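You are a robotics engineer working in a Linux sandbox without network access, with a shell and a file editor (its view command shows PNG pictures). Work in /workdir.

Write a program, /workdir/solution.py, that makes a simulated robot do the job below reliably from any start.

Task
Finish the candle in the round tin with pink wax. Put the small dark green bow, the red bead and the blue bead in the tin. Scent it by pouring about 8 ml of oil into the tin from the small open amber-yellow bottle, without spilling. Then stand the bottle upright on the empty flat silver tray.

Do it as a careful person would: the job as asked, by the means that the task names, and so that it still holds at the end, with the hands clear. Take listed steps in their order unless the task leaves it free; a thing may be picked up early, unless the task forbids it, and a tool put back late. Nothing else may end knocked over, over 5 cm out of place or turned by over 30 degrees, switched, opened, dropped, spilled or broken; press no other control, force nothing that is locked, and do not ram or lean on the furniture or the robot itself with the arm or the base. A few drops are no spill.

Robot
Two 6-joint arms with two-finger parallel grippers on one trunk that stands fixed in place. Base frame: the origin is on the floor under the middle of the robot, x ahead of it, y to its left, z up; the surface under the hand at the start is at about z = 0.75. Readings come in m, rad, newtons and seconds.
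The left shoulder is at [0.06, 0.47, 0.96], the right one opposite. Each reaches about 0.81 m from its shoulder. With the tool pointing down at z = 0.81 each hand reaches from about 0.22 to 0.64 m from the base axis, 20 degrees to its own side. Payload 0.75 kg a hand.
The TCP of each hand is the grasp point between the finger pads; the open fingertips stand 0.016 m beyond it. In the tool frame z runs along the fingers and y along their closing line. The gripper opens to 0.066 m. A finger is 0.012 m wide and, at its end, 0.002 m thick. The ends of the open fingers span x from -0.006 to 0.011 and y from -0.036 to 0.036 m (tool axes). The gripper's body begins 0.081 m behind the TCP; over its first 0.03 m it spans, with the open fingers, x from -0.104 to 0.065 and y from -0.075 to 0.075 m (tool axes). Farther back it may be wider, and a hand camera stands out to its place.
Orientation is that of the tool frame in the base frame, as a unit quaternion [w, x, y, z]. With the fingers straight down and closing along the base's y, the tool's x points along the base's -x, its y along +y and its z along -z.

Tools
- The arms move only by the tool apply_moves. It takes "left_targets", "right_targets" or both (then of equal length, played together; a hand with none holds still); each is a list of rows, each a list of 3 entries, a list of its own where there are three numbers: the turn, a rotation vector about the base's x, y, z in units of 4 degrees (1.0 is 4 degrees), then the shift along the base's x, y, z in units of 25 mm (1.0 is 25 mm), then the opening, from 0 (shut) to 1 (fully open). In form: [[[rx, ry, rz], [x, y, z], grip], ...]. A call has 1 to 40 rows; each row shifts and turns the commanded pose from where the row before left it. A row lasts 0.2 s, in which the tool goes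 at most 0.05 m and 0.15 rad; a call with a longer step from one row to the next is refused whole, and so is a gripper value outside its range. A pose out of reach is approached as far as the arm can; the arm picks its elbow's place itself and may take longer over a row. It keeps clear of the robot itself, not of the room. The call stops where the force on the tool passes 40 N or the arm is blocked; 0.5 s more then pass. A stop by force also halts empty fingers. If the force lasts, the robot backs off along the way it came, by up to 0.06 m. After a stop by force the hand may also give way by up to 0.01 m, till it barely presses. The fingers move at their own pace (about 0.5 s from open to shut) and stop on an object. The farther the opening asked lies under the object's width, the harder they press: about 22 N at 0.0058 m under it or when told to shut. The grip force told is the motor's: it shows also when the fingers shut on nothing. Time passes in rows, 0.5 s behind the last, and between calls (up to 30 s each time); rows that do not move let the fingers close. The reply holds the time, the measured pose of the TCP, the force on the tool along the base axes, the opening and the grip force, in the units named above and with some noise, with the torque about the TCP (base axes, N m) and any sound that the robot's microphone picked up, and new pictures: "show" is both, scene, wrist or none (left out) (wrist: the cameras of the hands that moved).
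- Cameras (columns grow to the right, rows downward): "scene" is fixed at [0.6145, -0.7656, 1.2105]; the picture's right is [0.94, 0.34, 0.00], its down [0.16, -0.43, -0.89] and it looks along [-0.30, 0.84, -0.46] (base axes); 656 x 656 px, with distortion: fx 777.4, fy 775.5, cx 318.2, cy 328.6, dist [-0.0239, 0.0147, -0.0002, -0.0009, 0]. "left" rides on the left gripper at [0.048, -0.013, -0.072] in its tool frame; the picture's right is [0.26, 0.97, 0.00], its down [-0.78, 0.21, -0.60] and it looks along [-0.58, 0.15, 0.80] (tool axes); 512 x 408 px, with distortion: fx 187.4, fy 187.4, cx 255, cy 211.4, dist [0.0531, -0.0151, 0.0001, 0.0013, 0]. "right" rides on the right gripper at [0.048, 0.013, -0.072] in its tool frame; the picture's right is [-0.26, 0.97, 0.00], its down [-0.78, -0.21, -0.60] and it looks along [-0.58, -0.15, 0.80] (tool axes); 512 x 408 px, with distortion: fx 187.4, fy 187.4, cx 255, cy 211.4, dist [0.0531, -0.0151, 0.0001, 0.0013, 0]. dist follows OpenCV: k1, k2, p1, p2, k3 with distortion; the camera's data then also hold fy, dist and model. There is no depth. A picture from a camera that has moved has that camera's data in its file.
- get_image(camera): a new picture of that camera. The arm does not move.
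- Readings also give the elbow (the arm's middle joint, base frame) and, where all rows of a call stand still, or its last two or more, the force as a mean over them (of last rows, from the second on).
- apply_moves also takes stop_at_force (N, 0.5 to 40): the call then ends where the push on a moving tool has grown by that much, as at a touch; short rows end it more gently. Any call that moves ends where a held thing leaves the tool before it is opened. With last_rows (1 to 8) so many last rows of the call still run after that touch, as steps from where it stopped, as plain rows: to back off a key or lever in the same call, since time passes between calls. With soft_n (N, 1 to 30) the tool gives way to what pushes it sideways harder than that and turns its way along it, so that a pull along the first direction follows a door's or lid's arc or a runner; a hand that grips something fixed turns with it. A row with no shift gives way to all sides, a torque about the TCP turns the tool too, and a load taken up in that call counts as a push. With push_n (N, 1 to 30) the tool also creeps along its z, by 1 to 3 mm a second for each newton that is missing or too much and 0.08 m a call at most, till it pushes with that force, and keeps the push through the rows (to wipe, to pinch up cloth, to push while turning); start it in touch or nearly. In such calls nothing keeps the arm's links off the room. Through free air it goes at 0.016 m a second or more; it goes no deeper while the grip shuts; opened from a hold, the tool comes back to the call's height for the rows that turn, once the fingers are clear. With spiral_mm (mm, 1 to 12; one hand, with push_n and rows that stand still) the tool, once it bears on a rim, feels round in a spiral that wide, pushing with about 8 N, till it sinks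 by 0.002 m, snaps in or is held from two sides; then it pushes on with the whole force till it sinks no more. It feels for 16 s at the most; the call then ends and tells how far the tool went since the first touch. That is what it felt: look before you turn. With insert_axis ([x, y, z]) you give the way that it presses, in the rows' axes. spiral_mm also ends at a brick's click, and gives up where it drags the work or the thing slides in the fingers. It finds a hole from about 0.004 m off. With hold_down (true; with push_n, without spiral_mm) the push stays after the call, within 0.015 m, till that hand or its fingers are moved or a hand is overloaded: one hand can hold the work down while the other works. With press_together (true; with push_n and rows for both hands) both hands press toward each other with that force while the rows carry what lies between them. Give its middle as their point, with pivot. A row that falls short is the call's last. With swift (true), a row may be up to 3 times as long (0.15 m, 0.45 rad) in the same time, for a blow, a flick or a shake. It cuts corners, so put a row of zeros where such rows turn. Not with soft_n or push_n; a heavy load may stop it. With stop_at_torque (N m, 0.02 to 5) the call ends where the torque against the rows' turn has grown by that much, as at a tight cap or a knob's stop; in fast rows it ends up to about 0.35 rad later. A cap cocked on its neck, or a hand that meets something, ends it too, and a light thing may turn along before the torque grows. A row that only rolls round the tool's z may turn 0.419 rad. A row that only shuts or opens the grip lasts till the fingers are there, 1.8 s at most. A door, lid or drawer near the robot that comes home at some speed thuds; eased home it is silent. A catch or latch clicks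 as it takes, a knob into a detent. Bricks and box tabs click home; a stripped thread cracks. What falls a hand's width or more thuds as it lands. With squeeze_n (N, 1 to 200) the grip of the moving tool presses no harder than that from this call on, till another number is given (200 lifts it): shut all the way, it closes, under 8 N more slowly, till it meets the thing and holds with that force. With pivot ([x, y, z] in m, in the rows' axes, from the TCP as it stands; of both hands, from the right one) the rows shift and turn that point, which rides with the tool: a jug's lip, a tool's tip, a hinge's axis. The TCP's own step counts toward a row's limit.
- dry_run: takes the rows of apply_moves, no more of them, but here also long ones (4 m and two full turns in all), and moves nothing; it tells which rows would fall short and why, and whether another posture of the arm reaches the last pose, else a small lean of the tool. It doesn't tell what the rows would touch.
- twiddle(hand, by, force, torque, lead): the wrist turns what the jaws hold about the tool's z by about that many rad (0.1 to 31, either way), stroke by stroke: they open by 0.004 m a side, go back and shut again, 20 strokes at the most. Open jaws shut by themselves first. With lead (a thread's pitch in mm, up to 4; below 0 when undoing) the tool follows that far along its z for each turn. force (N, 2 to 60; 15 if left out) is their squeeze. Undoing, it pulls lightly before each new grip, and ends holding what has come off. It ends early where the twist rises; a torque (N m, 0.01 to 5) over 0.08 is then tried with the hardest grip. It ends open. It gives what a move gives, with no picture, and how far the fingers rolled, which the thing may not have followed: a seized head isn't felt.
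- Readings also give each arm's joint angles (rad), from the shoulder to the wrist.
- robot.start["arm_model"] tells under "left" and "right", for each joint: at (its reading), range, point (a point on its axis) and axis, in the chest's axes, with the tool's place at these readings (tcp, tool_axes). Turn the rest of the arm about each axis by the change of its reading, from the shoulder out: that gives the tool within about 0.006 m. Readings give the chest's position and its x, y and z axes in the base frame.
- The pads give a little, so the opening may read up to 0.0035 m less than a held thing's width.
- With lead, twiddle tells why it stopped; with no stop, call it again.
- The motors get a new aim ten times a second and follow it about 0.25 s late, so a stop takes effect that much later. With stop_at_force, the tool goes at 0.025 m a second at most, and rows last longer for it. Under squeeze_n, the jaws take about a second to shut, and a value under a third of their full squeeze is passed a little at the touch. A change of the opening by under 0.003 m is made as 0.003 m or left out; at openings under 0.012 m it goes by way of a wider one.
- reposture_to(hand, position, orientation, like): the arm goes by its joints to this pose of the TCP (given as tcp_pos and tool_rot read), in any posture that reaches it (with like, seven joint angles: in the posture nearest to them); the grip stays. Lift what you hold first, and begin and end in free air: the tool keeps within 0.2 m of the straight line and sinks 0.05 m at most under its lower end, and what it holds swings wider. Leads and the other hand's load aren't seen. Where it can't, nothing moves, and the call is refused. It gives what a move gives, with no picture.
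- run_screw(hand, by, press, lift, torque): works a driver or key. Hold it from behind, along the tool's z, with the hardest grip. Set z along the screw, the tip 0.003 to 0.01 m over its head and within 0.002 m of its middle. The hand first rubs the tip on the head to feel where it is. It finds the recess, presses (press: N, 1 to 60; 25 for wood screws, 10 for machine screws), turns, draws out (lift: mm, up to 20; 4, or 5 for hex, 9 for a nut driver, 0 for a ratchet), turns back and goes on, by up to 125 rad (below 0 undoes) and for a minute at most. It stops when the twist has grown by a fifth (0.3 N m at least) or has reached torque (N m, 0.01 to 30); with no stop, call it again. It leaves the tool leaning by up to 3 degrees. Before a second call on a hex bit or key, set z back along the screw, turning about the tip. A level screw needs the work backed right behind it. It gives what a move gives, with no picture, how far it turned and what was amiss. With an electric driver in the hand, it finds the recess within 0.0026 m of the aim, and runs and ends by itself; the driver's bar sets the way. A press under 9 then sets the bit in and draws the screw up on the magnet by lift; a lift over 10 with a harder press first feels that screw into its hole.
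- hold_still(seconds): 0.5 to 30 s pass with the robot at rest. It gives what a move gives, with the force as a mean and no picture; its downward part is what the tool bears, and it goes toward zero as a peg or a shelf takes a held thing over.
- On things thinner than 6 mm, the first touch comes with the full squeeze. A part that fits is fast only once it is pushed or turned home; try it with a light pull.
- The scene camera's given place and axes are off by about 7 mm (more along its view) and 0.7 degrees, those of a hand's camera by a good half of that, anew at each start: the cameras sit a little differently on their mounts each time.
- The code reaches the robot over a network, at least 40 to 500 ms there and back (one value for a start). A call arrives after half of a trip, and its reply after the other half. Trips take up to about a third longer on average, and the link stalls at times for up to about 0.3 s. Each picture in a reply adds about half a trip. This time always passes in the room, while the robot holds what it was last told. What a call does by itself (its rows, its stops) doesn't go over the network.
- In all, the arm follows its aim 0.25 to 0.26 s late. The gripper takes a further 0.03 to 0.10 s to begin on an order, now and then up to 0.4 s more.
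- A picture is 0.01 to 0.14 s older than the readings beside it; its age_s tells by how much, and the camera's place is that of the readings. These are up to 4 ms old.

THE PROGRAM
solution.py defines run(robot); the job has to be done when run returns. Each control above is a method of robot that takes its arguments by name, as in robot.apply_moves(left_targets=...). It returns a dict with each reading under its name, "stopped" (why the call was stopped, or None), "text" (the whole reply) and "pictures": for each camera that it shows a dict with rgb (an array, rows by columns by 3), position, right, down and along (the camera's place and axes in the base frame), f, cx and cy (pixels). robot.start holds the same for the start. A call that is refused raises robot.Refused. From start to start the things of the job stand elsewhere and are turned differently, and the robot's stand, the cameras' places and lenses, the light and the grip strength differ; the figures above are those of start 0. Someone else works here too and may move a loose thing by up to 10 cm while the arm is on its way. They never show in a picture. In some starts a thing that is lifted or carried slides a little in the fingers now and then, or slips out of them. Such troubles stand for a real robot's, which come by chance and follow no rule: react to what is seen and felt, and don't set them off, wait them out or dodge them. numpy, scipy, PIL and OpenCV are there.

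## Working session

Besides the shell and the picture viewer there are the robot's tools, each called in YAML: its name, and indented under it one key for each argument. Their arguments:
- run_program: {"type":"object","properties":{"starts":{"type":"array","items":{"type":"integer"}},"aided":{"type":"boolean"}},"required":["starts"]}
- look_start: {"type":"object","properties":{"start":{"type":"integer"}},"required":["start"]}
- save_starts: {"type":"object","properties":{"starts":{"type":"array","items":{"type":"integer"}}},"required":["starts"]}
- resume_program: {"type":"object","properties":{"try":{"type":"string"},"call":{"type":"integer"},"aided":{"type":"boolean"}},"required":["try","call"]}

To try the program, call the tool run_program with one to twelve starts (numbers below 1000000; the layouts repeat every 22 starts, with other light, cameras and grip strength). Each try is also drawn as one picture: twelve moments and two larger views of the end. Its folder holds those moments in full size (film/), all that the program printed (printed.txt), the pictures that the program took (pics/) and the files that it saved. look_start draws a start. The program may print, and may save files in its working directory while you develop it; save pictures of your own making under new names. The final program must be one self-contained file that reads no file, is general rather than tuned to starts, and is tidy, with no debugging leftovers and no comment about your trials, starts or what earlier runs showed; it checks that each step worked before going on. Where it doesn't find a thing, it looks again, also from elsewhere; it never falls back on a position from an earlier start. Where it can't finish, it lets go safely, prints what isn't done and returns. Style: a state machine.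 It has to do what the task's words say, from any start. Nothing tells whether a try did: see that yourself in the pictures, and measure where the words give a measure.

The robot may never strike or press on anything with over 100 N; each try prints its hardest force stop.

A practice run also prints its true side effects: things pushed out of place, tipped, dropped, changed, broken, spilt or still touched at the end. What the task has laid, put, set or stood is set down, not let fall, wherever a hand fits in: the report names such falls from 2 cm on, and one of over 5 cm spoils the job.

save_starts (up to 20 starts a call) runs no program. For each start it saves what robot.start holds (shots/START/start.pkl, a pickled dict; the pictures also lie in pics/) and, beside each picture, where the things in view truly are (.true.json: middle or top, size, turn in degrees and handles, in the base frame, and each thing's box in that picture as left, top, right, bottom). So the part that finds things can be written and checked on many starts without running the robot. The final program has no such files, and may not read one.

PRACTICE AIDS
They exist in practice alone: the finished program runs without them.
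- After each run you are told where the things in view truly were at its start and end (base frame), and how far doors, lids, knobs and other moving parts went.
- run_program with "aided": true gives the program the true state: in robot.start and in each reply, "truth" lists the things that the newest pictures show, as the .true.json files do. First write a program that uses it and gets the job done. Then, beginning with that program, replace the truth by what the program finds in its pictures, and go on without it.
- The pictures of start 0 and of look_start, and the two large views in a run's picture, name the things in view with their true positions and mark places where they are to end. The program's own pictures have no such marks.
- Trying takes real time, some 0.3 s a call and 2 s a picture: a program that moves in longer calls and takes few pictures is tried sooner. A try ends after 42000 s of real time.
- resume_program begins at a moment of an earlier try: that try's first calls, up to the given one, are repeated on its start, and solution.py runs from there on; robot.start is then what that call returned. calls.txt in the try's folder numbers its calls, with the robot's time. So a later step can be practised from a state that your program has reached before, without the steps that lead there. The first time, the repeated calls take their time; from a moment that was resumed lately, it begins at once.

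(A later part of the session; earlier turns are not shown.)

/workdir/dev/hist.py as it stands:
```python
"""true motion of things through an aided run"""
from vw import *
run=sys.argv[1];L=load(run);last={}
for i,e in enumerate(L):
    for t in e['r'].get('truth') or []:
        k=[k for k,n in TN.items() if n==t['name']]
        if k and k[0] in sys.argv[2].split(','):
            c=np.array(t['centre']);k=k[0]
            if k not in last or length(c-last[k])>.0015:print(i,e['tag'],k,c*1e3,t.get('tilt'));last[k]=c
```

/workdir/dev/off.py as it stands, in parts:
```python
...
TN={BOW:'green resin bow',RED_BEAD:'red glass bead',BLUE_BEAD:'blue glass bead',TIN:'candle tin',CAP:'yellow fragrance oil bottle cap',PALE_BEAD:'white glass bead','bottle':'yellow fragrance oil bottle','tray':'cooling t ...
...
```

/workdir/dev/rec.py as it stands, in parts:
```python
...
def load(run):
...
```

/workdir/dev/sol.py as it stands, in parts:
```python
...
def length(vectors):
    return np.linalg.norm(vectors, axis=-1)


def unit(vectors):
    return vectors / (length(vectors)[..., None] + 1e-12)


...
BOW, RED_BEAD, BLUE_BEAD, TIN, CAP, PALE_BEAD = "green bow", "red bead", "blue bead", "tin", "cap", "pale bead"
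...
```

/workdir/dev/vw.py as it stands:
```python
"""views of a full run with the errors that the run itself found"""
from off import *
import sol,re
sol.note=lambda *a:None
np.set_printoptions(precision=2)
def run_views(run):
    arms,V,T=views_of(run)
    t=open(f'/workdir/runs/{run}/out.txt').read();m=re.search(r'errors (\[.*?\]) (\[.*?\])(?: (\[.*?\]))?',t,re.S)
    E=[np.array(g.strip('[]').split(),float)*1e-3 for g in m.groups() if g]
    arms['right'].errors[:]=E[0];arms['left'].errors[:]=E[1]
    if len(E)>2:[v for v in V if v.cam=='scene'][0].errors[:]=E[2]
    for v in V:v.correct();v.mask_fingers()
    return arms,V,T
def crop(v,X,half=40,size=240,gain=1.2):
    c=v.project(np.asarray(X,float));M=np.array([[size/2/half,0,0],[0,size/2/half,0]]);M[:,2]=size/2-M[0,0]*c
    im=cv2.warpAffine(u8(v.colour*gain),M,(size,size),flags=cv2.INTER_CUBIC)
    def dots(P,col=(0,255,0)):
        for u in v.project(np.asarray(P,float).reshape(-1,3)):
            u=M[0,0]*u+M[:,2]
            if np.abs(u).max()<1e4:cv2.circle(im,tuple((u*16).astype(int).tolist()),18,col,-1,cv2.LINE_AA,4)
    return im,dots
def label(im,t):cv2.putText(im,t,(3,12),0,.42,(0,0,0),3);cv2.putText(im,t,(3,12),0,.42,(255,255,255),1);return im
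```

run_program:
  starts: [110,97,101,103,111,112,113,114]
  aided: true

```text
start 110: the program ran to its end; ended at 395 s after 249 calls; force stops 0; side effects: none; picture: runs/032_start110/film.png
truly, at the start (base frame, m): green resin bow middle [0.487, -0.269, 0.752], turned -42.0 degrees; candle tin middle [0.537, -0.193, 0.763], turned 66.0 degrees; red glass bead middle [0.297, -0.093, 0.757], turned 19.0 degrees; blue glass bead middle [0.529, -0.322, 0.757], turned 5.0 degrees; yellow fragrance oil bottle middle [0.405, -0.031, 0.783], turned -56.0 degrees; cooling tray middle [0.412, 0.181, 0.756], turned 101.0 degrees; yellow fragrance oil bottle cap middle [0.36, -0.09, 0.757], turned -90.0 degrees; white glass bead middle [0.48, -0.31, 0.757], turned -90.0 degrees; hot plate dial middle [0.625, -0.021, 0.778], turned to 0.0 degrees (shut 0.0, open 243.0); steel stirring spoon middle [0.678, 0.011, 0.858], turned 28.0 degrees; steel melting pot middle [0.669, 0.029, 0.85], turned -97.0 degrees; tweezers leaf middle [0.655, -0.4, 0.755], turned to -0.0 degrees (shut 6.0, open 0.0); steel tweezers middle [0.668, -0.408, 0.754], turned 1.0 degrees; hot plate middle [0.71, 0.016, 0.785], turned -91.0 degrees; blue socket button middle [0.676, 0.242, 0.781], slid to -0.0 (shut 0.0, open 0.003); hot plate plug middle [0.712, 0.22, 0.791], turned -95.0 degrees
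truly, at the end (base frame, m): candle tin middle [0.539, -0.191, 0.763], turned 79.0 degrees; red glass bead middle [0.542, -0.182, 0.761], turned -39.0 degrees; blue glass bead middle [0.546, -0.2, 0.761], turned -80.0 degrees; yellow fragrance oil bottle middle [0.371, 0.15, 0.787], turned -26.0 degrees; cooling tray middle [0.412, 0.181, 0.756], turned 101.0 degrees; white glass bead middle [0.48, -0.31, 0.757], turned -90.0 degrees; glue gun plug middle [0.613, 0.482, 0.757], turned -70.0 degrees; steel tweezers middle [0.668, -0.408, 0.754], turned 1.0 degrees; kitchen scale tare button middle [0.539, 0.725, 0.769], slid to -0.0 (shut 0.0, open 0.002); tweezers leaf middle [0.655, -0.4, 0.755], turned to -0.0 degrees (shut 6.0, open 0.0); yellow fragrance oil bottle cap middle [0.36, -0.09, 0.757], turned -90.0 degrees
truly, parts that move: hot plate dial turns from 0 (shut) to 243 (open) degrees: 0 at the start, 0 to 0 on the way, 0 at the end; tweezers leaf turns from 6 (shut) to 0 (open) degrees: -0 at the start, -0 to -0 on the way, -0 at the end; blue socket button slides from 0 (shut) to 3 (open) mm: -0 at the start, -0 to -0 on the way, -0 at the end; yellow socket button slides from 0 (shut) to 3 (open) mm: -0 at the start, -0 to -0 on the way, -0 at the end; green socket button slides from 0 (shut) to 3 (open) mm: -0 at the start, -0 to -0 on the way, -0 at the end; red socket button slides from 0 (shut) to 3 (open) mm: -0 at the start, -0 to -0 on the way, -0 at the end; orange socket button slides from 0 (shut) to 3 (open) mm: -0 at the start, -0 to -0 on the way, -0 at the end; kitchen scale tare button slides from 0 (shut) to 2 (open) mm: -0 at the start, -0 to -0 on the way, -0 at the end
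nip: the blue bead is not in the hand
7.7 ml of 8 ml of oil are poured

start 97: the program ran to its end; ended at 285 s after 158 calls; force stops 0; side effects: none; picture: runs/032_start97/film.png
truly, at the start (base frame, m): green resin bow middle [0.346, -0.144, 0.752], turned -133.0 degrees; candle tin middle [0.435, -0.156, 0.763], turned 81.0 degrees; red glass bead middle [0.417, -0.263, 0.757], turned -67.0 degrees; blue glass bead middle [0.543, -0.155, 0.757], turned 23.0 degrees; yellow fragrance oil bottle middle [0.416, -0.076, 0.783], turned 57.0 degrees; cooling tray middle [0.468, 0.117, 0.756], turned 152.0 degrees; white glass bead middle [0.48, -0.31, 0.757], turned -90.0 degrees; yellow fragrance oil bottle cap middle [0.36, -0.09, 0.757], turned -90.0 degrees; tweezers leaf middle [0.655, -0.399, 0.755], turned to -0.0 degrees (shut 6.0, open 0.0); steel tweezers middle [0.668, -0.408, 0.754], turned 1.0 degrees; hot plate dial middle [0.625, -0.021, 0.778], turned to 0.0 degrees (shut 0.0, open 243.0); steel stirring spoon middle [0.678, 0.011, 0.858], turned 28.0 degrees
truly, at the end (base frame, m): green resin bow middle [0.422, -0.154, 0.756], turned -126.0 degrees; candle tin middle [0.434, -0.156, 0.763], turned 83.0 degrees; red glass bead middle [0.448, -0.161, 0.761], turned 85.0 degrees; blue glass bead middle [0.438, -0.145, 0.76], turned -100.0 degrees; yellow fragrance oil bottle middle [0.448, 0.074, 0.787], turned 107.0 degrees; cooling tray middle [0.468, 0.117, 0.756], turned 152.0 degrees; white glass bead middle [0.48, -0.31, 0.757], turned -90.0 degrees; steel tweezers middle [0.668, -0.408, 0.754], turned 1.0 degrees; yellow fragrance oil bottle cap middle [0.36, -0.09, 0.757], turned -90.0 degrees; tweezers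 leaf middle [0.655, -0.399, 0.755], turned to -0.0 degrees (shut 6.0, open 0.0)
truly, parts that move: tweezers leaf turns from 6 (shut) to 0 (open) degrees: -0 at the start, -0 to -0 on the way, -0 at the end; hot plate dial turns from 0 (shut) to 243 (open) degrees: 0 at the start, 0 to 0 on the way, 0 at the end; yellow socket button slides from 0 (shut) to 3 (open) mm: -0 at the start, -0 to -0 on the way, -0 at the end; green socket button slides from 0 (shut) to 3 (open) mm: -0 at the start, -0 to -0 on the way, -0 at the end; red socket button slides from 0 (shut) to 3 (open) mm: -0 at the start, -0 to -0 on the way, -0 at the end; orange socket button slides from 0 (shut) to 3 (open) mm: -0 at the start, -0 to -0 on the way, -0 at the end; blue socket button slides from 0 (shut) to 3 (open) mm: -0 at the start, -0 to -0 on the way, -0 at the end
7.8 ml of 8 ml of oil are poured

start 101: the program ran to its end; ended at 458 s after 288 calls; force stops 0; side effects: none; picture: runs/032_start101/film.png
truly, at the start (base frame, m): green resin bow middle [0.467, -0.367, 0.752], turned 7.0 degrees; candle tin middle [0.494, -0.128, 0.763], turned 163.0 degrees; red glass bead middle [0.488, -0.235, 0.757], turned 54.0 degrees; blue glass bead middle [0.446, -0.243, 0.757], turned 137.0 degrees; yellow fragrance oil bottle middle [0.557, 0.005, 0.783], turned -161.0 degrees; cooling tray middle [0.339, 0.263, 0.756], turned -165.0 degrees; yellow fragrance oil bottle cap middle [0.36, -0.09, 0.757], turned -90.0 degrees; white glass bead middle [0.48, -0.31, 0.757], turned -90.0 degrees; hot plate dial middle [0.625, -0.021, 0.778], turned to 0.0 degrees (shut 0.0, open 243.0); steel stirring spoon middle [0.678, 0.011, 0.858], turned 28.0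 degrees; steel melting pot middle [0.669, 0.029, 0.85], turned -97.0 degrees; blue socket button middle [0.676, 0.242, 0.781], slid to -0.0 (shut 0.0, open 0.003); hot plate middle [0.71, 0.016, 0.785], turned -91.0 degrees; hot plate plug middle [0.712, 0.22, 0.791], turned -95.0 degrees; tweezers leaf middle [0.655, -0.4, 0.755], turned to -0.0 degrees (shut 6.0, open 0.0); steel tweezers middle [0.668, -0.408, 0.754], turned 1.0 degrees
truly, at the end (base frame, m): green resin bow middle [0.481, -0.148, 0.756], turned 127.0 degrees; candle tin middle [0.486, -0.137, 0.763], turned 157.0 degrees; red glass bead middle [0.486, -0.124, 0.761], turned -26.0 degrees; blue glass bead middle [0.499, -0.131, 0.76], turned -85.0 degrees; yellow fragrance oil bottle middle [0.331, 0.195, 0.787], turned -136.0 degrees; cooling tray middle [0.339, 0.263, 0.756], turned -165.0 degrees; white glass bead middle [0.48, -0.31, 0.757], turned -90.0 degrees; glue gun plug middle [0.613, 0.482, 0.757], turned -70.0 degrees; kitchen scale tare button middle [0.539, 0.725, 0.769], slid to -0.0 (shut 0.0, open 0.002); yellow fragrance oil bottle cap middle [0.356, -0.093, 0.757], turned -94.0 degrees; steel tweezers middle [0.668, -0.408, 0.754], turned 1.0 degrees; tweezers leaf middle [0.655, -0.4, 0.755], turned to -0.0 degrees (shut 6.0, open 0.0)
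truly, parts that move: hot plate dial turns from 0 (shut) to 243 (open) degrees: 0 at the start, 0 to 0 on the way, 0 at the end; blue socket button slides from 0 (shut) to 3 (open) mm: -0 at the start, -0 to -0 on the way, -0 at the end; tweezers leaf turns from 6 (shut) to 0 (open) degrees: -0 at the start, -0 to -0 on the way, -0 at the end; yellow socket button slides from 0 (shut) to 3 (open) mm: -0 at the start, -0 to -0 on the way, -0 at the end; green socket button slides from 0 (shut) to 3 (open) mm: -0 at the start, -0 to -0 on the way, -0 at the end; red socket button slides from 0 (shut) to 3 (open) mm: -0 at the start, -0 to -0 on the way, -0 at the end; kitchen scale tare button slides from 0 (shut) to 2 (open) mm: -0 at the start, -0 to -0 on the way, -0 at the end; pink table drawer slides from 0 (shut) to 210 (open) mm: 0 at the start, 0 to 0 on the way, 0 at the end
nip: the green bow has moved
7.7 ml of 8 ml of oil are poured

start 103: the program ran to its end; ended at 938 s after 501 calls; force stops 0; side effects: tin was pushed out of place; picture: runs/032_start103/film.png
truly, at the start (base frame, m): green resin bow middle [0.619, -0.225, 0.752], turned -50.0 degrees; candle tin middle [0.492, -0.105, 0.763], turned -52.0 degrees; red glass bead middle [0.371, -0.1, 0.757], turned -115.0 degrees; blue glass bead middle [0.61, -0.129, 0.757], turned 148.0 degrees; yellow fragrance oil bottle middle [0.57, 0.089, 0.783], turned -44.0 degrees; cooling tray middle [0.39, 0.119, 0.756], turned 3.0 degrees; yellow fragrance oil bottle cap middle [0.41, -0.04, 0.757], turned -90.0 degrees; hot plate dial middle [0.675, 0.029, 0.778], turned to 0.0 degrees (shut 0.0, open 243.0); steel stirring spoon middle [0.728, 0.061, 0.858], turned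 28.0 degrees; steel melting pot middle [0.719, 0.079, 0.85], turned -97.0 degrees
truly, at the end (base frame, m): candle tin middle [0.316, -0.309, 0.763], turned 1.0 degrees; red glass bead middle [0.325, -0.307, 0.761], turned -96.0 degrees; blue glass bead middle [0.316, -0.295, 0.761], turned -170.0 degrees; yellow fragrance oil bottle middle [0.394, 0.098, 0.787], turned -78.0 degrees; cooling tray middle [0.39, 0.119, 0.756], turned 3.0 degrees; white glass bead middle [0.53, -0.26, 0.757], turned -90.0 degrees; glue gun plug middle [0.663, 0.532, 0.757], turned -70.0 degrees
truly, parts that move: hot plate dial turns from 0 (shut) to 243 (open) degrees: 0 at the start, 0 to 0 on the way, 0 at the end; yellow socket button slides from 0 (shut) to 3 (open) mm: -0 at the start, -0 to -0 on the way, -0 at the end; green socket button slides from 0 (shut) to 3 (open) mm: -0 at the start, -0 to -0 on the way, -0 at the end; red socket button slides from 0 (shut) to 3 (open) mm: -0 at the start, -0 to -0 on the way, -0 at the end; blue socket button slides from 0 (shut) to 3 (open) mm: -0 at the start, -0 to -0 on the way, -0 at the end; tweezers leaf turns from 6 (shut) to 0 (open) degrees: -0 at the start, -0 to -0 on the way, -0 at the end
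nip: the green bow is not in the hand
drop: the right arm stopped: stopped in row 16 (right hand): the held thing left the tool; the commanded pose is now the measured one
drop: the right arm stopped: stopped in row 25 (right hand): the held thing left the tool; the commanded pose is now the measured one
drop: the tin does not stay in place
drop: the tin is not seen
approach: the green bow is not seen
7.4 ml of 8 ml of oil are poured

start 111: the program ran to its end; ended at 294 s after 179 calls; force stops 0; side effects: none; picture: runs/032_start111/film.png
truly, at the start (base frame, m): green resin bow middle [0.308, -0.226, 0.752], turned -97.0 degrees; candle tin middle [0.439, -0.115, 0.763], turned -49.0 degrees; red glass bead middle [0.271, -0.083, 0.757], turned -59.0 degrees; blue glass bead middle [0.535, -0.297, 0.757], turned -37.0 degrees; yellow fragrance oil bottle middle [0.479, -0.001, 0.783], turned -95.0 degrees; cooling tray middle [0.344, 0.247, 0.756], turned 39.0 degrees; yellow fragrance oil bottle cap middle [0.36, -0.04, 0.757], turned -90.0 degrees; hot plate dial middle [0.625, 0.029, 0.778], turned to 0.0 degrees (shut 0.0, open 243.0); steel stirring spoon middle [0.678, 0.061, 0.858], turned 28.0 degrees; white glass bead middle [0.48, -0.26, 0.757], turned -90.0 degrees; steel melting pot middle [0.669, 0.079, 0.85], turned -97.0 degrees; hot plate middle [0.71, 0.066, 0.785], turned -91.0 degrees
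truly, at the end (base frame, m): candle tin middle [0.437, -0.116, 0.763], turned -50.0 degrees; red glass bead middle [0.445, -0.127, 0.761], turned 15.0 degrees; blue glass bead middle [0.441, -0.106, 0.761], turned -153.0 degrees; yellow fragrance oil bottle middle [0.342, 0.247, 0.787], turned -12.0 degrees; cooling tray middle [0.344, 0.247, 0.756], turned 39.0 degrees; white glass bead middle [0.48, -0.26, 0.757], turned -90.0 degrees; glue gun plug middle [0.613, 0.532, 0.757], turned -70.0 degrees; green socket button middle [0.685, 0.404, 0.781], slid to -0.0 (shut 0.0, open 0.003); glue gun cord middle [0.676, 0.423, 0.763]; steel tweezers middle [0.668, -0.358, 0.754], turned 1.0 degrees; red socket button middle [0.69, 0.461, 0.781], slid to -0.0 (shut 0.0, open 0.003); tweezers leaf middle [0.655, -0.35, 0.755], turned to -0.0 degrees (shut 6.0, open 0.0)
truly, parts that move: hot plate dial turns from 0 (shut) to 243 (open) degrees: 0 at the start, 0 to 0 on the way, 0 at the end; tweezers leaf turns from 6 (shut) to 0 (open) degrees: -0 at the start, -0 to -0 on the way, -0 at the end; red socket button slides from 0 (shut) to 3 (open) mm: -0 at the start, -0 to -0 on the way, -0 at the end; blue socket button slides from 0 (shut) to 3 (open) mm: -0 at the start, -0 to -0 on the way, -0 at the end; yellow socket button slides from 0 (shut) to 3 (open) mm: -0 at the start, -0 to -0 on the way, -0 at the end; green socket button slides from 0 (shut) to 3 (open) mm: -0 at the start, -0 to -0 on the way, -0 at the end
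7.7 ml of 8 ml of oil are poured

start 112: the program ran to its end; ended at 300 s after 176 calls; force stops 0; side effects: none; picture: runs/032_start112/film.png
truly, at the start (base frame, m): green resin bow middle [0.414, -0.301, 0.752], turned 44.0 degrees; candle tin middle [0.548, -0.047, 0.763], turned 115.0 degrees; red glass bead middle [0.336, -0.193, 0.757], turned 175.0 degrees; blue glass bead middle [0.415, -0.23, 0.757], turned -61.0 degrees; yellow fragrance oil bottle middle [0.482, 0.035, 0.783], turned 92.0 degrees; cooling tray middle [0.411, 0.208, 0.756], turned 174.0 degrees; yellow fragrance oil bottle cap middle [0.36, -0.04, 0.757], turned -90.0 degrees; white glass bead middle [0.48, -0.26, 0.757], turned -90.0 degrees; hot plate dial middle [0.625, 0.029, 0.778], turned to 0.0 degrees (shut 0.0, open 243.0); steel stirring spoon middle [0.678, 0.061, 0.858], turned 28.0 degrees; tweezers leaf middle [0.655, -0.35, 0.755], turned to -0.0 degrees (shut 6.0, open 0.0); steel tweezers middle [0.668, -0.358, 0.754], turned 1.0 degrees; steel melting pot middle [0.669, 0.079, 0.85], turned -97.0 degrees; hot plate middle [0.71, 0.066, 0.785], turned -91.0 degrees
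truly, at the end (base frame, m): candle tin middle [0.543, -0.048, 0.763], turned 113.0 degrees; red glass bead middle [0.529, -0.049, 0.76], turned 146.0 degrees; blue glass bead middle [0.54, -0.038, 0.761], turned -62.0 degrees; yellow fragrance oil bottle middle [0.407, 0.143, 0.787], turned 112.0 degrees; cooling tray middle [0.411, 0.208, 0.756], turned 174.0 degrees; white glass bead middle [0.48, -0.26, 0.757], turned -90.0 degrees; steel tweezers middle [0.668, -0.358, 0.754], turned 1.0 degrees
truly, parts that move: hot plate dial turns from 0 (shut) to 243 (open) degrees: 0 at the start, 0 to 0 on the way, 0 at the end; tweezers leaf turns from 6 (shut) to 0 (open) degrees: -0 at the start, -0 to -0 on the way, -0 at the end; blue socket button slides from 0 (shut) to 3 (open) mm: -0 at the start, -0 to -0 on the way, -0 at the end; orange socket button slides from 0 (shut) to 3 (open) mm: -0 at the start, -0 to -0 on the way, -0 at the end; yellow socket button slides from 0 (shut) to 3 (open) mm: -0 at the start, -0 to -0 on the way, -0 at the end; green socket button slides from 0 (shut) to 3 (open) mm: -0 at the start, -0 to -0 on the way, -0 at the end
7.8 ml of 8 ml of oil are poured

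start 113: the program ran to its end; ended at 520 s after 318 calls; force stops 0; side effects: none; picture: runs/032_start113/film.png
truly, at the start (base frame, m): green resin bow middle [0.568, -0.156, 0.752], turned 160.0 degrees; candle tin middle [0.452, -0.055, 0.763], turned 167.0 degrees; red glass bead middle [0.285, -0.091, 0.757], turned 46.0 degrees; blue glass bead middle [0.606, -0.232, 0.757], turned 146.0 degrees; yellow fragrance oil bottle middle [0.569, 0.026, 0.783], turned -3.0 degrees; cooling tray middle [0.408, 0.227, 0.756], turned 154.0 degrees; yellow fragrance oil bottle cap middle [0.36, -0.04, 0.757], turned -90.0 degrees; white glass bead middle [0.48, -0.26, 0.757], turned -90.0 degrees; hot plate dial middle [0.625, 0.029, 0.778], turned to 0.0 degrees (shut 0.0, open 243.0)
truly, at the end (base frame, m): candle tin middle [0.452, -0.054, 0.763], turned 169.0 degrees; red glass bead middle [0.454, -0.043, 0.761], turned 84.0 degrees; blue glass bead middle [0.465, -0.061, 0.761], turned 56.0 degrees; yellow fragrance oil bottle middle [0.381, 0.172, 0.787], turned 9.0 degrees; cooling tray middle [0.408, 0.227, 0.756], turned 154.0 degrees; white glass bead middle [0.48, -0.26, 0.757], turned -90.0 degrees; steel tweezers middle [0.668, -0.358, 0.754], turned 1.0 degrees
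truly, parts that move: hot plate dial turns from 0 (shut) to 243 (open) degrees: 0 at the start, 0 to 0 on the way, 0 at the end; tweezers leaf turns from 6 (shut) to 0 (open) degrees: -0 at the start, -0 to -0 on the way, -0 at the end; blue socket button slides from 0 (shut) to 3 (open) mm: -0 at the start, -0 to -0 on the way, -0 at the end; yellow socket button slides from 0 (shut) to 3 (open) mm: -0 at the start, -0 to -0 on the way, -0 at the end; green socket button slides from 0 (shut) to 3 (open) mm: -0 at the start, -0 to -0 on the way, -0 at the end; red socket button slides from 0 (shut) to 3 (open) mm: -0 at the start, -0 to -0 on the way, -0 at the end; pink table drawer slides from 0 (shut) to 210 (open) mm: 0 at the start, 0 to 0 on the way, 0 at the end
nip: the blue bead is not in the hand
nip: the blue bead is not in the hand
8.1 ml of 8 ml of oil are poured

start 114: the program ran to its end; ended at 467 s after 277 calls; force stops 0; side effects: none; picture: runs/032_start114/film.png
truly, at the start (base frame, m): green resin bow middle [0.447, -0.082, 0.752], turned 16.0 degrees; candle tin middle [0.546, -0.047, 0.763], turned 22.0 degrees; red glass bead middle [0.305, -0.153, 0.757], turned -64.0 degrees; blue glass bead middle [0.455, -0.299, 0.757], turned -159.0 degrees; yellow fragrance oil bottle middle [0.568, 0.037, 0.783], turned 78.0 degrees; cooling tray middle [0.298, 0.219, 0.756], turned 6.0 degrees; yellow fragrance oil bottle cap middle [0.36, -0.04, 0.757], turned -90.0 degrees; white glass bead middle [0.48, -0.26, 0.757], turned -90.0 degrees
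truly, at the end (base frame, m): candle tin middle [0.546, -0.045, 0.763], turned 24.0 degrees; red glass bead middle [0.542, -0.033, 0.761], turned -37.0 degrees; blue glass bead middle [0.538, -0.05, 0.761], turned -168.0 degrees; yellow fragrance oil bottle middle [0.301, 0.174, 0.787], turned 125.0 degrees; cooling tray middle [0.298, 0.219, 0.756], turned 6.0 degrees; white glass bead middle [0.48, -0.26, 0.757], turned -90.0 degrees; glue gun plug middle [0.613, 0.532, 0.757], turned -70.0 degrees; steel tweezers middle [0.668, -0.358, 0.754], turned 1.0 degrees; tweezers leaf middle [0.655, -0.35, 0.755], turned to -0.0 degrees (shut 6.0, open 0.0); glue gun cord middle [0.676, 0.423, 0.763]
truly, parts that move: tweezers leaf turns from 6 (shut) to 0 (open) degrees: -0 at the start, -0 to -0 on the way, -0 at the end; hot plate dial turns from 0 (shut) to 243 (open) degrees: 0 at the start, 0 to 0 on the way, 0 at the end; blue socket button slides from 0 (shut) to 3 (open) mm: -0 at the start, -0 to -0 on the way, -0 at the end; yellow socket button slides from 0 (shut) to 3 (open) mm: -0 at the start, -0 to -0 on the way, -0 at the end; green socket button slides from 0 (shut) to 3 (open) mm: -0 at the start, -0 to -0 on the way, -0 at the end; red socket button slides from 0 (shut) to 3 (open) mm: -0 at the start, -0 to -0 on the way, -0 at the end
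the green bow was let into the wax and is seen nowhere else: it is taken to have sunk
7.7 ml of 8 ml of oil are poured
```

```bash
cd /workdir/dev; python3 relstat.py 032; python3 hist.py 032_start103 "tin,green bow" | cut -c1-120 | head -70
```

```text
032_start101 gree r lean  4 x   3.6 y   8.3 r  9.1 z 18.0 -> r 127
032_start101 red  r lean  5 x -12.0 y   0.8 r 12.0 z 25.0 -> r 15
032_start101 blue r lean  5 x  13.0 y   1.1 r 13.0 z 22.0 -> r 13
032_start103 gree r lean 28 x -154.8 y -33.6 r 158.4 z 47.0 -> r 105
032_start103 red  r lean  1 x  -3.2 y -12.9 r 13.3 z 29.0 -> r 8
032_start103 blue r lean 10 x -13.0 y   0.4 r 13.0 z 27.0 -> r 13
032_start110 gree r lean  3 x   3.6 y   8.7 r  9.4 z 20.0 -> r 9
032_start110 red  r lean  9 x -13.4 y  -0.6 r 13.4 z 27.0 -> r 9
032_start110 blue r lean 12 x  -9.0 y  -0.9 r  9.0 z 24.0 -> r 11
032_start111 gree r lean  1 x  -0.9 y  11.1 r 11.2 z 26.0 -> r 11
032_start111 red  r lean  1 x   6.0 y   3.1 r  6.7 z 26.0 -> r 7
032_start111 blue r lean 10 x -14.0 y   0.8 r 14.0 z 28.0 -> r 15
032_start112 gree r lean 29 x  -5.1 y -10.5 r 11.7 z 26.0 -> r 12
032_start112 red  r lean 29 x   9.7 y   1.6 r  9.8 z 29.0 -> r 11
032_start112 blue r lean 30 x  -4.2 y  10.3 r 11.2 z 30.0 -> r 9
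032_start113 gree r lean  9 x   5.2 y -10.4 r 11.7 z 21.0 -> r 10
032_start113 red  r lean 11 x  -8.9 y   1.1 r  8.9 z 24.0 -> r 10
032_start113 blue r lean 18 x -10.8 y   2.8 r 11.2 z 26.0 -> r 13
032_start114 gree r lean 28 x   0.5 y -10.8 r 10.8 z 20.0 -> r 192
032_start114 red  r lean 29 x  -0.9 y  11.7 r 11.7 z 28.0 -> r 12
032_start114 blue r lean 29 x  10.6 y  -1.9 r 10.8 z 29.0 -> r 12
032_start97 gree r lean  1 x   5.9 y  10.4 r 12.0 z 22.0 -> r 12
032_start97 red  r lean  1 x  10.0 y   0.2 r 10.0 z 27.0 -> r 14
032_start97 blue r lean 10 x -12.1 y  -1.3 r 12.2 z 25.0 -> r 15
0  green bow [ 619. -225.  752.] 0
0  tin [ 492. -105.  763.] 0
62 nip:green bow green bow [ 604. -218.  752.] 0
124 nip:green bow green bow [ 605. -216.  753.] 2
125 nip:green bow green bow [ 606. -215.  797.] 0
127 drop:green bow green bow [ 571. -174.  752.] 0
186 nip:green bow green bow [ 572. -174.  800.] 0
188 drop:green bow green bow [ 512. -137.  752.] 0
244 nip:green bow green bow [ 510. -137.  752.] 0
244 nip:green bow tin [ 497. -110.  764.] 0
245 nip:green bow green bow [ 514. -142.  752.] 0
245 nip:green bow tin [ 499. -115.  795.] 13
247 drop:green bow tin [ 461. -104.  795.] 13
249 drop:green bow tin [ 419. -111.  785.] 13
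251 drop:green bow tin [ 395. -118.  791.] 14
253 drop:green bow tin [ 366. -123.  791.] 14
255 drop:green bow tin [ 345. -124.  790.] 14
259 drop:green bow tin [ 330. -100.  796.] 14
261 drop:green bow tin [ 307. -116.  788.] 14
263 drop:green bow tin [ 294. -125.  792.] 14
266 drop:green bow tin [ 278. -102.  793.] 15
269 drop:green bow tin [265. -92. 790.] 14
273 regrip:green bow tin [ 319. -307.  798.] 14
274 regrip:green bow tin [ 321. -314.  765.] 6
275 regrip:green bow tin [ 321. -313.  763.] 0
276 regrip:green bow tin [ 318. -311.  763.] 1
279 regrip:green bow tin [ 313. -310.  763.] 0
341 nip:green bow green bow [ 514. -142.  793.] 1
343 drop:green bow green bow [ 307. -314.  803.] 9
345 drop:green bow green bow [ 301. -314.  793.] 10
346 drop:green bow green bow [ 302. -317.  792.] 10
347 drop:green bow green bow [ 301. -318.  772.] 9
348 drop:green bow green bow [ 303. -314.  773.] 9
350 drop:green bow green bow [ 304. -315.  757.] 0
376 drop:red bead green bow [ 307. -314.  756.] 0
376 drop:red bead tin [ 316. -310.  763.] 0
466 pour:bottle green bow [ 308. -312.  756.] 0
```

```bash
cd /workdir; grep -v "errors\|worth" runs/032_start103/out.txt | awk '/== choose/{f=1} f' | grep -v "travel.*top 0.9[0-9]*$" | cut -c1-150 | head -150
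```

```text
== choose None right call 40 cpu 11
  see bottle scene [568.46  94.82] moved [0.64 1.95] 0.93
  see tin scene [ 490.42 -101.01] moved [-0.15  0.33] 0.91
  see tray scene [386. 132.] moved [-4.  8.] 0.65
  see green bow scene [ 618.36 -221.2 ] moved [-0.78 -1.23] 1.94
  see red bead scene [369.24 -95.31] moved [-0.25  1.52] 2.09
  see blue bead scene [ 608.33 -125.68] moved [-0.33 -0.89] 1.85
== approach green bow right call 41 cpu 12
  travel 46 [ -4.98 -10.21 -16.58] [ 0.6   0.91  1.1  -0.76  0.99  1.51] top 1.005
  see green bow right [ 618.9  -220.76] moved [-0.24 -0.8 ] 1.95
== nip green bow right call 43 cpu 12
  reach [-0.05  0.86 -1.37]
  see green bow right [ 618.98 -221.19] moved [ 0.07 -0.43] 1.97
  reach [-0.68 -0.28 -3.64]
  see green bow right [ 619.29 -221.31] moved [ 0.31 -0.12] 1.92
  reach [ 1.81 -0.15  3.66]
  down [3.24 2.25 4.08]
  closed 0.0
TROUBLE the green bow is not in the hand
== recover green bow right call 62 cpu 12
== survey green bow right call 65 cpu 12
  travel 46 [-0.2  -1.62  8.56] [ 0.07 -0.39  2.13 -0.02  1.36  0.09] top 1.0
  travel 31 [ -3.91   0.39 -11.16] [-0.49  0.43  1.37  0.    1.36 -1.01] top 1.006
  travel 44 [-0.1   2.47  6.39] [-0.06 -0.4   2.16  0.    1.36 -0.07] top 1.0
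  travel 30 [ 0.53  0.24 -2.93] [0.19 0.05 1.87 0.01 1.24 1.76] top 1.009
  travel 30 [-1.53  1.09  4.33] [ 0.09 -0.37  2.12 -0.02  1.38  0.09] top 1.0
  pot [0.75 0.08 0.88] 172.0 0.9418278
  see tin left [ 490.36 -101.93] moved False 0.89
  see bottle left [567.94  93.13] moved False 0.9
  see tray left [390. 124.] moved False 0.88
  see cap left [408.17 -36.56] moved False 1.39
  see pale bead left [ 528.53 -255.78] moved False 1.33
  see green bow left [ 603.73 -213.04] moved False 2.19
  see red bead left [369.69 -96.64] moved False 2.04
  see blue bead left [ 608.72 -124.98] moved False 1.92
== choose green bow right call 105 cpu 18
  see bottle scene [568.47  94.77] moved [0.53 1.64] 0.92
  see tin scene [ 490.48 -101.14] moved [0.12 0.79] 0.91
  see tray scene [386. 132.] moved [-4.  8.] 0.65
  see green bow scene [ 602.97 -214.38] moved [-0.76 -1.34] 1.94
  see red bead scene [369.24 -95.31] moved [-0.46  1.33] 2.05
  see blue bead scene [ 608.44 -125.64] moved [-0.28 -0.66] 1.87
== approach green bow right call 106 cpu 19
  travel 45 [ -0.16  -8.25 -13.71] [ 0.57  0.91  1.02 -0.54  1.06  1.33] top 1.004
  see green bow right [ 603.6  -213.57] moved [-0.13 -0.53] 1.95
== nip green bow right call 108 cpu 19
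  reach [-0.7   1.   -0.01]
  see green bow right [ 603.85 -214.28] moved [ 0.25 -0.71] 2.01
  reach [-0.48  0.17 -1.85]
  see green bow right [ 603.71 -214.06] moved [-0.14  0.22] 1.94
  reach [ 0.92 -0.86 -0.9 ]
  down [2.68 1.46 4.43]
  closed 0.0118
== deliver green bow right call 125 cpu 19
  see bottle scene [473.32 117.87] moved [-94.63  24.74] 0.48
  see tin scene [ 488.52 -105.59] moved [-1.84 -3.66] 0.85
  see tray scene [386. 124.] moved [-4.  0.] 0.57
  see red bead scene [369.24 -95.31] moved [-0.46  1.33] 2.06
  NOT SEEN blue bead scene False moved False 0.0
== drop green bow right call 126 cpu 19
TROUBLE the right arm stopped: stopped in row 16 (right hand): the held thing left the tool; the commanded pose is now the measured one
== recover green bow right call 127 cpu 19
== survey green bow right call 130 cpu 19
  travel 42 [ 0.77  1.53 12.23] [ 0.08 -0.38  2.11 -0.    1.39  0.08] top 1.0
  travel 30 [ -3.14  -3.5  -12.48] [-0.49  0.43  1.36  0.01  1.36 -1.02] top 1.006
  travel 43 [0.63 1.14 7.8 ] [-0.07 -0.4   2.15  0.    1.36 -0.07] top 1.0
  travel 31 [-1.8   0.1  -5.11] [ 0.2   0.06  1.87 -0.02  1.26  1.79] top 1.012
  travel 30 [2.19 2.05 5.82] [ 0.1  -0.38  2.13 -0.03  1.35  0.09] top 1.0
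  pot [0.75 0.08 0.88] 172.0 0.93988615
  see tin left [ 490.11 -101.21] moved False 0.88
  see bottle left [568.07  93.08] moved False 0.92
  see tray left [390. 124.] moved False 0.88
  see cap left [408.08 -36.41] moved False 1.38
  see pale bead left [ 528.41 -256.32] moved False 1.4
  see green bow left [ 569.   -170.39] moved False 1.89
  see red bead left [369.46 -96.81] moved False 2.06
  see blue bead left [ 608.53 -124.95] moved False 1.89
== choose green bow right call 170 cpu 25
  see bottle scene [568.5   94.91] moved [0.42 1.83] 0.93
  see tin scene [ 490.56 -100.99] moved [0.45 0.22] 0.91
  see tray scene [386. 132.] moved [-4.  8.] 0.65
  see green bow scene [ 569.19 -170.87] moved [ 0.19 -0.48] 2.13
  see red bead scene [369.37 -95.74] moved [-0.09  1.06] 2.03
  see blue bead scene [ 608.36 -125.44] moved [-0.17 -0.49] 1.88
== approach green bow right call 171 cpu 26
  travel 45 [ -2.41  -7.77 -13.81] [ 0.34  0.89  1.07  0.59  1.09 -1.46] top 1.006
  see green bow right [ 569.14 -170.06] moved [0.14 0.33] 1.92
== nip green bow right call 173 cpu 26
  reach [1.18 0.14 0.76]
  see green bow right [ 569.37 -169.45] moved [0.23 0.61] 1.88
  reach [-1.44  0.18 -0.53]
  see green bow right [ 569.3  -169.68] moved [-0.07 -0.23] 1.83
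  reach [-1.04  0.1  -0.13]
  down [1.17 0.49 4.38]
  closed 0.0118
== deliver green bow right call 186 cpu 26
  NOT SEEN bottle scene [677.74 167.96] moved [109.66  74.87] 0.34
  NOT SEEN tin scene [401.38 -59.34] moved [-88.74  41.87] 0.41
  NOT SEEN tray scene [394. 128.] moved [4. 4.] 0.26
  see red bead scene [369.24 -95.31] moved [-0.22  1.5 ] 2.02
  NOT SEEN blue bead scene False moved False 0.0
== drop green bow right call 187 cpu 27
TROUBLE the right arm stopped: stopped in row 25 (right hand): the held thing left the tool; the commanded pose is now the measured one
== recover green bow right call 188 cpu 27
== survey green bow right call 191 cpu 27
  travel 43 [-1.17  1.93 11.94] [ 0.07 -0.38  2.11  0.01  1.39  0.07] top 1.0
  travel 30 [-0.02 -0.59 -9.86] [-0.48  0.43  1.35  0.    1.36 -1.01] top 1.008
  travel 44 [-1.68  0.51  4.43] [-0.08 -0.4   2.17  0.    1.35 -0.07] top 1.0
  travel 31 [ 1.63  2.15 -4.28] [ 0.21  0.05  1.87 -0.03  1.23  1.8 ] top 1.012
  travel 30 [-1.23  1.19  4.16] [ 0.08 -0.4   2.15 -0.    1.34  0.07] top 1.0
  pot [0.75 0.08 0.88] 172.0 0.9324231
  see tin left [ 490.62 -101.24] moved False 0.88
  see bottle left [567.8  93.2] moved False 0.91
  see tray left [390. 124.] moved False 0.88
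  see cap left [408.08 -36.38] moved False 1.36
  see pale bead left [ 528.58 -255.98] moved False 1.34
  see green bow left [ 509.65 -133.53] moved False 1.66
  see red bead left [369.59 -96.64] moved False 2.07
  see blue bead left [ 608.88 -124.83] moved False 1.88
== choose green bow right call 231 cpu 33
  see bottle scene [568.5   94.96] moved [0.7  1.75] 0.92
  see tin scene [ 490.55 -101.07] moved [-0.08  0.16] 0.91
  see tray scene [386. 132.] moved [-4.  8.] 0.65
  see green bow scene [ 509.07 -130.04] moved [-0.58  3.49] 1.77
  see red bead scene [369.24 -95.31] moved [-0.35  1.33] 2.05
  see blue bead scene [ 608.33 -125.68] moved [-0.55 -0.85] 1.88
== approach green bow right call 232 cpu 34
  travel 45 [ -3.97  -7.05 -14.61] [ 0.63  0.78  1.21 -0.02  1.01  0.11] top 1.004
  see green bow right [ 508.68 -131.02] moved [-0.98  2.51] 1.69
== nip green bow right call 234 cpu 34
  reach [ 0.82  0.43 -0.92]
  see green bow right [ 509.7  -131.45] moved [ 1.02 -0.43] 1.66
  reach [ 1.07 -0.29 -0.42]
  see green bow right [ 510.02 -130.88] moved [0.32 0.57] 1.63
  reach [ 0.76 -0.86 -0.42]
  down [ 0.22 -0.8   3.95]
  closed 0.0155
== deliver green bow right call 245 cpu 34
  NOT SEEN bottle scene [637.81 175.7 ] moved [70.01 82.5 ] 0.35
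  NOT SEEN tin scene [399.94 -64.23] moved [-90.69  37.01] 0.33
  NOT SEEN tray scene [386. 132.] moved [-4.  8.] 0.32
  see red bead scene [369.24 -95.31] moved [-0.35  1.33] 2.03
  see blue bead scene [ 607.95 -125.82] moved [-0.93 -0.99] 1.92
== drop green bow right call 246 cpu 34
  travel 24 [ 2.91 -0.58  3.77] [ 0.66  0.83  1.11  0.17  1.1  -0.98] top 0.815
  see tin right [448.8  -88.71] moved [-41.83  12.52] 0.5
  travel 12 [-1.62 -1.23 -5.42] [ 0.78  0.83  1.14  0.    1.2  -1.32] top 0.816
  see tin right [ 404.57 -106.92] moved [-44.22 -18.2 ] 0.55
  travel 5 [-0.02 -2.6   1.18] [ 0.8   0.72  1.32 -0.    1.1  -1.29] top 0.807
  see tin right [ 376.58 -113.4 ] moved [-27.99  -6.48] 0.47
```

```bash
cd /workdir/dev; cat > relseq.py <<'EOF'
from vw import *
import sys
def loadlite(run):
    o=[];f=open(f'/workdir/runs/{run}/log.pkl','rb')
    while True:
        try:e=pickle.load(f)
        except Exception:break
        e['r']['pictures']=list(e['r']['pictures']);o.append(e)
    return o
for a in sys.argv[1:]:
    run,name=a.split(':');L=loadlite(run)
    idx=[i for i,e in enumerate(L) if e['tag']=='drop:'+name]
    op=[i for i in idx if L[i]['name']=='apply_moves' and max(L[i]['r']['left_grasp_force'],L[i]['r']['right_grasp_force'])<3][0]
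    print(run)
    for i in range(op-4,op+3):
        r=L[i]['r']
        if L[i]['name']!='apply_moves':continue
        t={t['name']:t for t in r.get('truth') or []};b,n=t.get(TN[name]),t.get(TN[TIN])
        q=r['right_tool_rot'];R=Rotation.from_quat([*q[1:],q[0]]).as_matrix()
        print(' ',i,r['t'],'tcp',np.array(r['right_tcp_pos'])*1e3,'w',r['right_gripper_width'],r['right_grasp_force'],'F',r.get('right_ft_force'),'|',b and (np.array(b['centre'])*1e3,b['tilt'],b['yaw']),'|',n and (np.array(n['centre'])*1e3,n['tilt'],n['yaw']),[k for k in r if 'sound' in k], [l for l in r['text'].split('\n') if 'sound' in l or 'hear' in l])
    print('  x',R[:,0].round(2).tolist(),'y',R[:,1].round(2).tolist())
EOF
python3 relseq.py "032_start101:green bow" "032_start114:green bow" "028_start97:red bead" "032_start113:green bow" | sed 's/array//g'
```

```text
032_start101
  106 197.1 tcp [ 489.2 -136.9  805.4] w 0.0118 14.8 F [-19.1, -16.6, 1.3] | (([ 492., -138.,  794.]), 1, -31.0) | (([ 494., -128.,  763.]), 0, 163.0) [] []
  108 198.0 tcp [ 491.  -134.7  801.7] w 0.0118 14.4 F [-16.4, -14.1, 3.5] | (([ 494., -137.,  790.]), 1, -31.0) | (([ 494., -128.,  763.]), 0, 163.0) [] []
  109 199.1 tcp [ 490.  -135.6  780.1] w 0.0118 14.9 F [3.8, 2.4, 4.1] | (([ 493., -137.,  768.]), 1, -31.0) | (([ 494., -128.,  763.]), 0, 163.0) [] []
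  110 200.8 tcp [ 489.4 -136.1  778.8] w 0.0178 0.0 F [0.8, -0.6, 4.5] | (([382., -69., 752.]), 180, 91.0) | (([ 494., -128.,  763.]), 0, 163.0) [] []
  111 202.2 tcp [ 491.3 -135.8  823.1] w 0.0178 0.0 F [-1.6, -2.7, -8.1] | (([382., -69., 752.]), 180, 91.0) | (([ 493., -129.,  763.]), 0, 164.0) [] []
  112 203.7 tcp [ 491.2 -135.3  824.2] w 0.0377 0.0 F [4.1, 2.0, -7.8] | (([382., -69., 752.]), 180, 91.0) | (([ 493., -129.,  763.]), 0, 164.0) [] []
  x [0.86, -0.5, 0.07] y [-0.51, -0.86, 0.07]
032_start114
  63 112.7 tcp [552.5 -64.7 807.4] w 0.0117 13.7 F [-2.2, -1.8, -9.2] | (([550., -58., 789.]), 19, 28.0) | (([546., -47., 763.]), 0, 22.0) [] []
  64 113.7 tcp [553.5 -63.8 798.5] w 0.0117 13.9 F [4.5, 3.0, 5.7] | (([551., -56., 780.]), 21, 27.0) | (([546., -47., 763.]), 0, 22.0) [] []
  65 114.5 tcp [552.1 -63.8 788.9] w 0.0117 13.9 F [-20.6, -16.4, 4.0] | (([550., -57., 770.]), 20, 28.0) | (([546., -47., 763.]), 0, 22.0) [] []
  66 116.2 tcp [552.6 -63.7 789.2] w 0.0177 0.1 F [-16.2, -14.5, 3.5] | (([735., -81., 752.]), 180, 71.0) | (([546., -46., 763.]), 0, 23.0) [] []
  67 117.6 tcp [553.3 -63.1 824.9] w 0.0177 0.0 F [-2.8, -1.4, -9.6] | (([735., -81., 752.]), 180, 71.0) | (([546., -46., 763.]), 0, 23.0) [] []
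  68 119.2 tcp [554.  -62.3 827.3] w 0.0378 0.0 F [1.3, 1.9, -9.1] | (([735., -81., 752.]), 180, 71.0) | (([546., -46., 763.]), 0, 23.0) [] []
  x [-0.82, -0.33, -0.47] y [-0.41, 0.91, 0.08]
028_start97
  83 153.0 tcp [ 443.3 -159.6  805.8] w 0.0124 16.3 F [-3.1, -1.7, -7.1] | (([ 440., -157.,  795.]), 9, -97.0) | (([ 435., -156.,  763.]), 0, 84.0) [] []
  84 154.0 tcp [ 445.4 -158.3  808.7] w 0.0124 16.0 F [-2.7, -2.6, -8.2] | (([ 442., -155.,  798.]), 10, -97.0) | (([ 435., -156.,  763.]), 0, 84.0) [] []
  85 155.2 tcp [ 445.2 -159.5  791.4] w 0.0124 16.0 F [4.6, 3.0, 5.3] | (([ 442., -156.,  781.]), 10, -97.0) | (([ 435., -156.,  763.]), 0, 84.0) [] []
  86 156.2 tcp [ 445.7 -158.9  788.9] w 0.0124 15.7 F [-10.9, -9.4, 4.2] | (([ 442., -156.,  778.]), 10, -97.0) | (([ 435., -156.,  763.]), 0, 84.0) [] []
  87 158.2 tcp [ 446.  -158.5  788.8] w 0.0184 0.0 F [5.4, 4.8, 0.7] | (([550., -77., 757.]), 76, 38.0) | (([ 435., -156.,  763.]), 0, 84.0) [] ['heard: thud']
  88 159.8 tcp [ 445.6 -158.1  833.1] w 0.0184 0.1 F [-3.0, -2.4, -8.2] | (([564., -77., 757.]), 149, 154.0) | (([ 435., -156.,  763.]), 0, 84.0) [] []
  89 161.7 tcp [ 445.3 -157.1  833.9] w 0.0384 0.1 F [3.1, 2.5, -6.9] | (([564., -77., 757.]), 149, 154.0) | (([ 435., -156.,  763.]), 0, 84.0) [] []
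  x [-0.99, -0.02, -0.14] y [-0.02, 1.0, 0.0]
032_start113
  68 118.7 tcp [452.3 -63.5 811.4] w 0.0118 13.6 F [-14.4, -14.8, 0.7] | (([446., -64., 796.]), 11, -178.0) | (([452., -55., 763.]), 0, 167.0) [] []
  69 119.7 tcp [450.9 -62.7 789.7] w 0.0118 12.9 F [3.9, 3.3, 4.5] | (([445., -63., 774.]), 11, -178.0) | (([452., -55., 763.]), 0, 167.0) [] []
  70 120.6 tcp [450.6 -63.3 787.9] w 0.0118 13.4 F [3.9, 5.9, 3.5] | (([444., -63., 772.]), 11, -178.0) | (([452., -55., 763.]), 0, 167.0) [] []
  71 121.5 tcp [452.3 -64.5 786.9] w 0.0118 13.8 F [5.0, 6.4, 2.4] | (([446., -65., 771.]), 11, -178.0) | (([452., -55., 763.]), 0, 167.0) [] []
  72 123.1 tcp [452.4 -64.9 786.1] w 0.0178 0.0 F [-4.6, -4.4, 1.8] | (([448., -64., 757.]), 1, 176.0) | (([452., -55., 763.]), 0, 167.0) [] []
  73 124.6 tcp [452.3 -62.7 827.4] w 0.0178 0.1 F [0.1, -0.1, -8.7] | (([448., -64., 757.]), 1, 176.0) | (([451., -56., 763.]), 0, 167.0) [] []
  74 126.2 tcp [452.8 -61.7 830.7] w 0.0378 0.0 F [7.9, 7.1, -6.1] | (([448., -64., 757.]), 1, 176.0) | (([451., -56., 763.]), 0, 167.0) [] []
  x [-0.99, 0.07, -0.13] y [0.06, 1.0, 0.05]
```

```bash
cd /workdir/dev; ls | tr '\n' ' '; echo; ls ../runs/031_start110 ../runs/031_start110/film ../runs/018_start* -d | head -5; ls ../runs/031_start110/film | tr '\n' ' '; cat > relall.py <<'EOF'
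from vw import *
import sys
def loadlite(run):
    o=[];f=open(f'/workdir/runs/{run}/log.pkl','rb')
    while True:
        try:e=pickle.load(f)
        except Exception:break
        if not isinstance(e,dict):return []
        e['r']['pictures']=list(e['r']['pictures']);o.append(e)
    return o
out=[]
for d in sorted(glob.glob('/workdir/runs/0*')):
    if not os.path.exists(d+'/log.pkl'):continue
    run=os.path.basename(d);L=loadlite(run)
    M=[e for e in L if e['name']=='apply_moves']
    for a,b in zip(M,M[1:]):
        if not b['tag'].startswith('drop:'):continue
        name=b['tag'][5:];r,r2=a['r'],b['r']
        for side in('left','right'):
            if r[side+'_grasp_force']>3 and r2[side+'_grasp_force']<3 and r2[side+'_gripper_width']>r[side+'_gripper_width']+.002:
                def rel(r):
                    t={t['name']:t for t in r.get('truth') or []}
                    b,n=t.get(TN[name]),t.get(TN[TIN])
                    return None if not(b and n) else (np.array(b['centre'])-[*n['centre'][:2],.75])*1e3
                o,o2=rel(r),rel(r2)
                if o is None:continue
                q=r[side+'_tool_rot'];R=Rotation.from_quat([*q[1:],q[0]]).as_matrix()
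                y=unit(R[:,1]*[1,1,0]);x=np.cross(y,[0,0,-1])
                out.append(dict(run=run,name=name,lean=np.degrees(math.acos(-R[2,2])),x=o@x,y=o@y,z=o[2],w=r[side+'_gripper_width']*1e3,w2=r2[side+'_gripper_width']*1e3,f=r[side+'_grasp_force'],dt=r2['t']-r['t'],r2=None if o2 is None else length(o2[:2]),z2=None if o2 is None else o2[2],kw={k:v for k,v in b.get('k',b.get('kw',{})).items() if 'targets' not in k}))
pickle.dump(out,open('relall.pkl','wb'))
import collections
for b in sorted({o['run'][:3] for o in out}):
    S=[o for o in out if o['run'][:3]==b]
    print(b,len(S),'thrown',sum(o['r2'] is not None and o['r2']>25 for o in S),'unknown',sum(o['r2'] is None for o in S),'z %.1f..%.1f'%(min(o['z'] for o in S),max(o['z'] for o in S)),'dw %.1f'%np.mean([o['w2']-o['w'] for o in S]),'f %.1f'%np.mean([o['f'] for o in S]),'dt %.2f'%np.mean([o['dt'] for o in S]),'r %.1f'%np.mean([np.hypot(o['x'],o['y']) for o in S]))
EOF
timeout 550 python3 relall.py
```

```text
__pycache__ an1.py an2.py an3.py an4.py an5.py arm0.py b1.py b2.py b3.py b4.py base.py bowfalse.py bowrest.py brief.py cache cal.pkl cmd.py cov.py cover.py cover2.py cover3.py cover4.py crops.py droploop.py dropviews.py ed.py fallback_021.py fallback_029.py final.py final_solution.py fing.py fing2.py fing3.pkl fing3.py g1.py g2.py g3.py g4.py g5.py hist.py holdcmp.py kin.py map.npz mk.sh mkmap.py nips.py off.py oil.py oilset.py ov.py ov2.py ov3.py ov4.py ov5.py ov6.py ov7.py ov8.py ov9.py picv.py plot.py pnp0.py pv.py rec.py reg.py rel.py relseq.py relstat.py rt.py sheet.py sol.py st.py sub.py svcache.py svev.py svev2.py svopt.py t1.py t10.py t11.py t12.py t2.py t3.py t4.py t5.py t6.py t7.py t8.py t9.py tab.py tinmove.py touch.py tr.py use.sh v1.py vw.py waxset.py wrapper.py 
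../runs/018_start44
../runs/018_start45
../runs/018_start46
../runs/018_start48
../runs/018_start49
00_143s.png 01_143s.png 02_146s.png 03_146s.png 04_146s.png 05_146s.png 06_146s.png 07_147s.png 08_147s.png 09_147s.png 10_147s.png 11_147s.png 010 6 thrown 0 unknown 0 z 18.0..25.0 dw 7.9 f 13.1 dt 1.73 r 9.3
012 6 thrown 0 unknown 0 z 17.0..25.0 dw 8.0 f 14.3 dt 1.57 r 11.1
013 18 thrown 0 unknown 0 z 19.0..30.0 dw 8.0 f 13.6 dt 1.78 r 9.9
015 25 thrown 1 unknown 0 z 20.0..29.0 dw 7.0 f 13.8 dt 1.84 r 5.7
017 24 thrown 0 unknown 0 z 22.0..30.0 dw 7.0 f 13.8 dt 1.75 r 8.9
019 22 thrown 0 unknown 0 z 20.0..28.0 dw 7.0 f 13.8 dt 1.66 r 9.6
020 34 thrown 0 unknown 0 z 20.0..31.0 dw 7.0 f 13.5 dt 1.87 r 8.7
022 2 thrown 0 unknown 0 z 22.0..24.0 dw 7.0 f 12.7 dt 2.40 r 9.7
028 37 thrown 1 unknown 0 z 20.0..29.0 dw 6.0 f 14.1 dt 1.86 r 9.0
032 25 thrown 2 unknown 0 z 18.0..30.0 dw 6.0 f 13.6 dt 1.88 r 11.3
```

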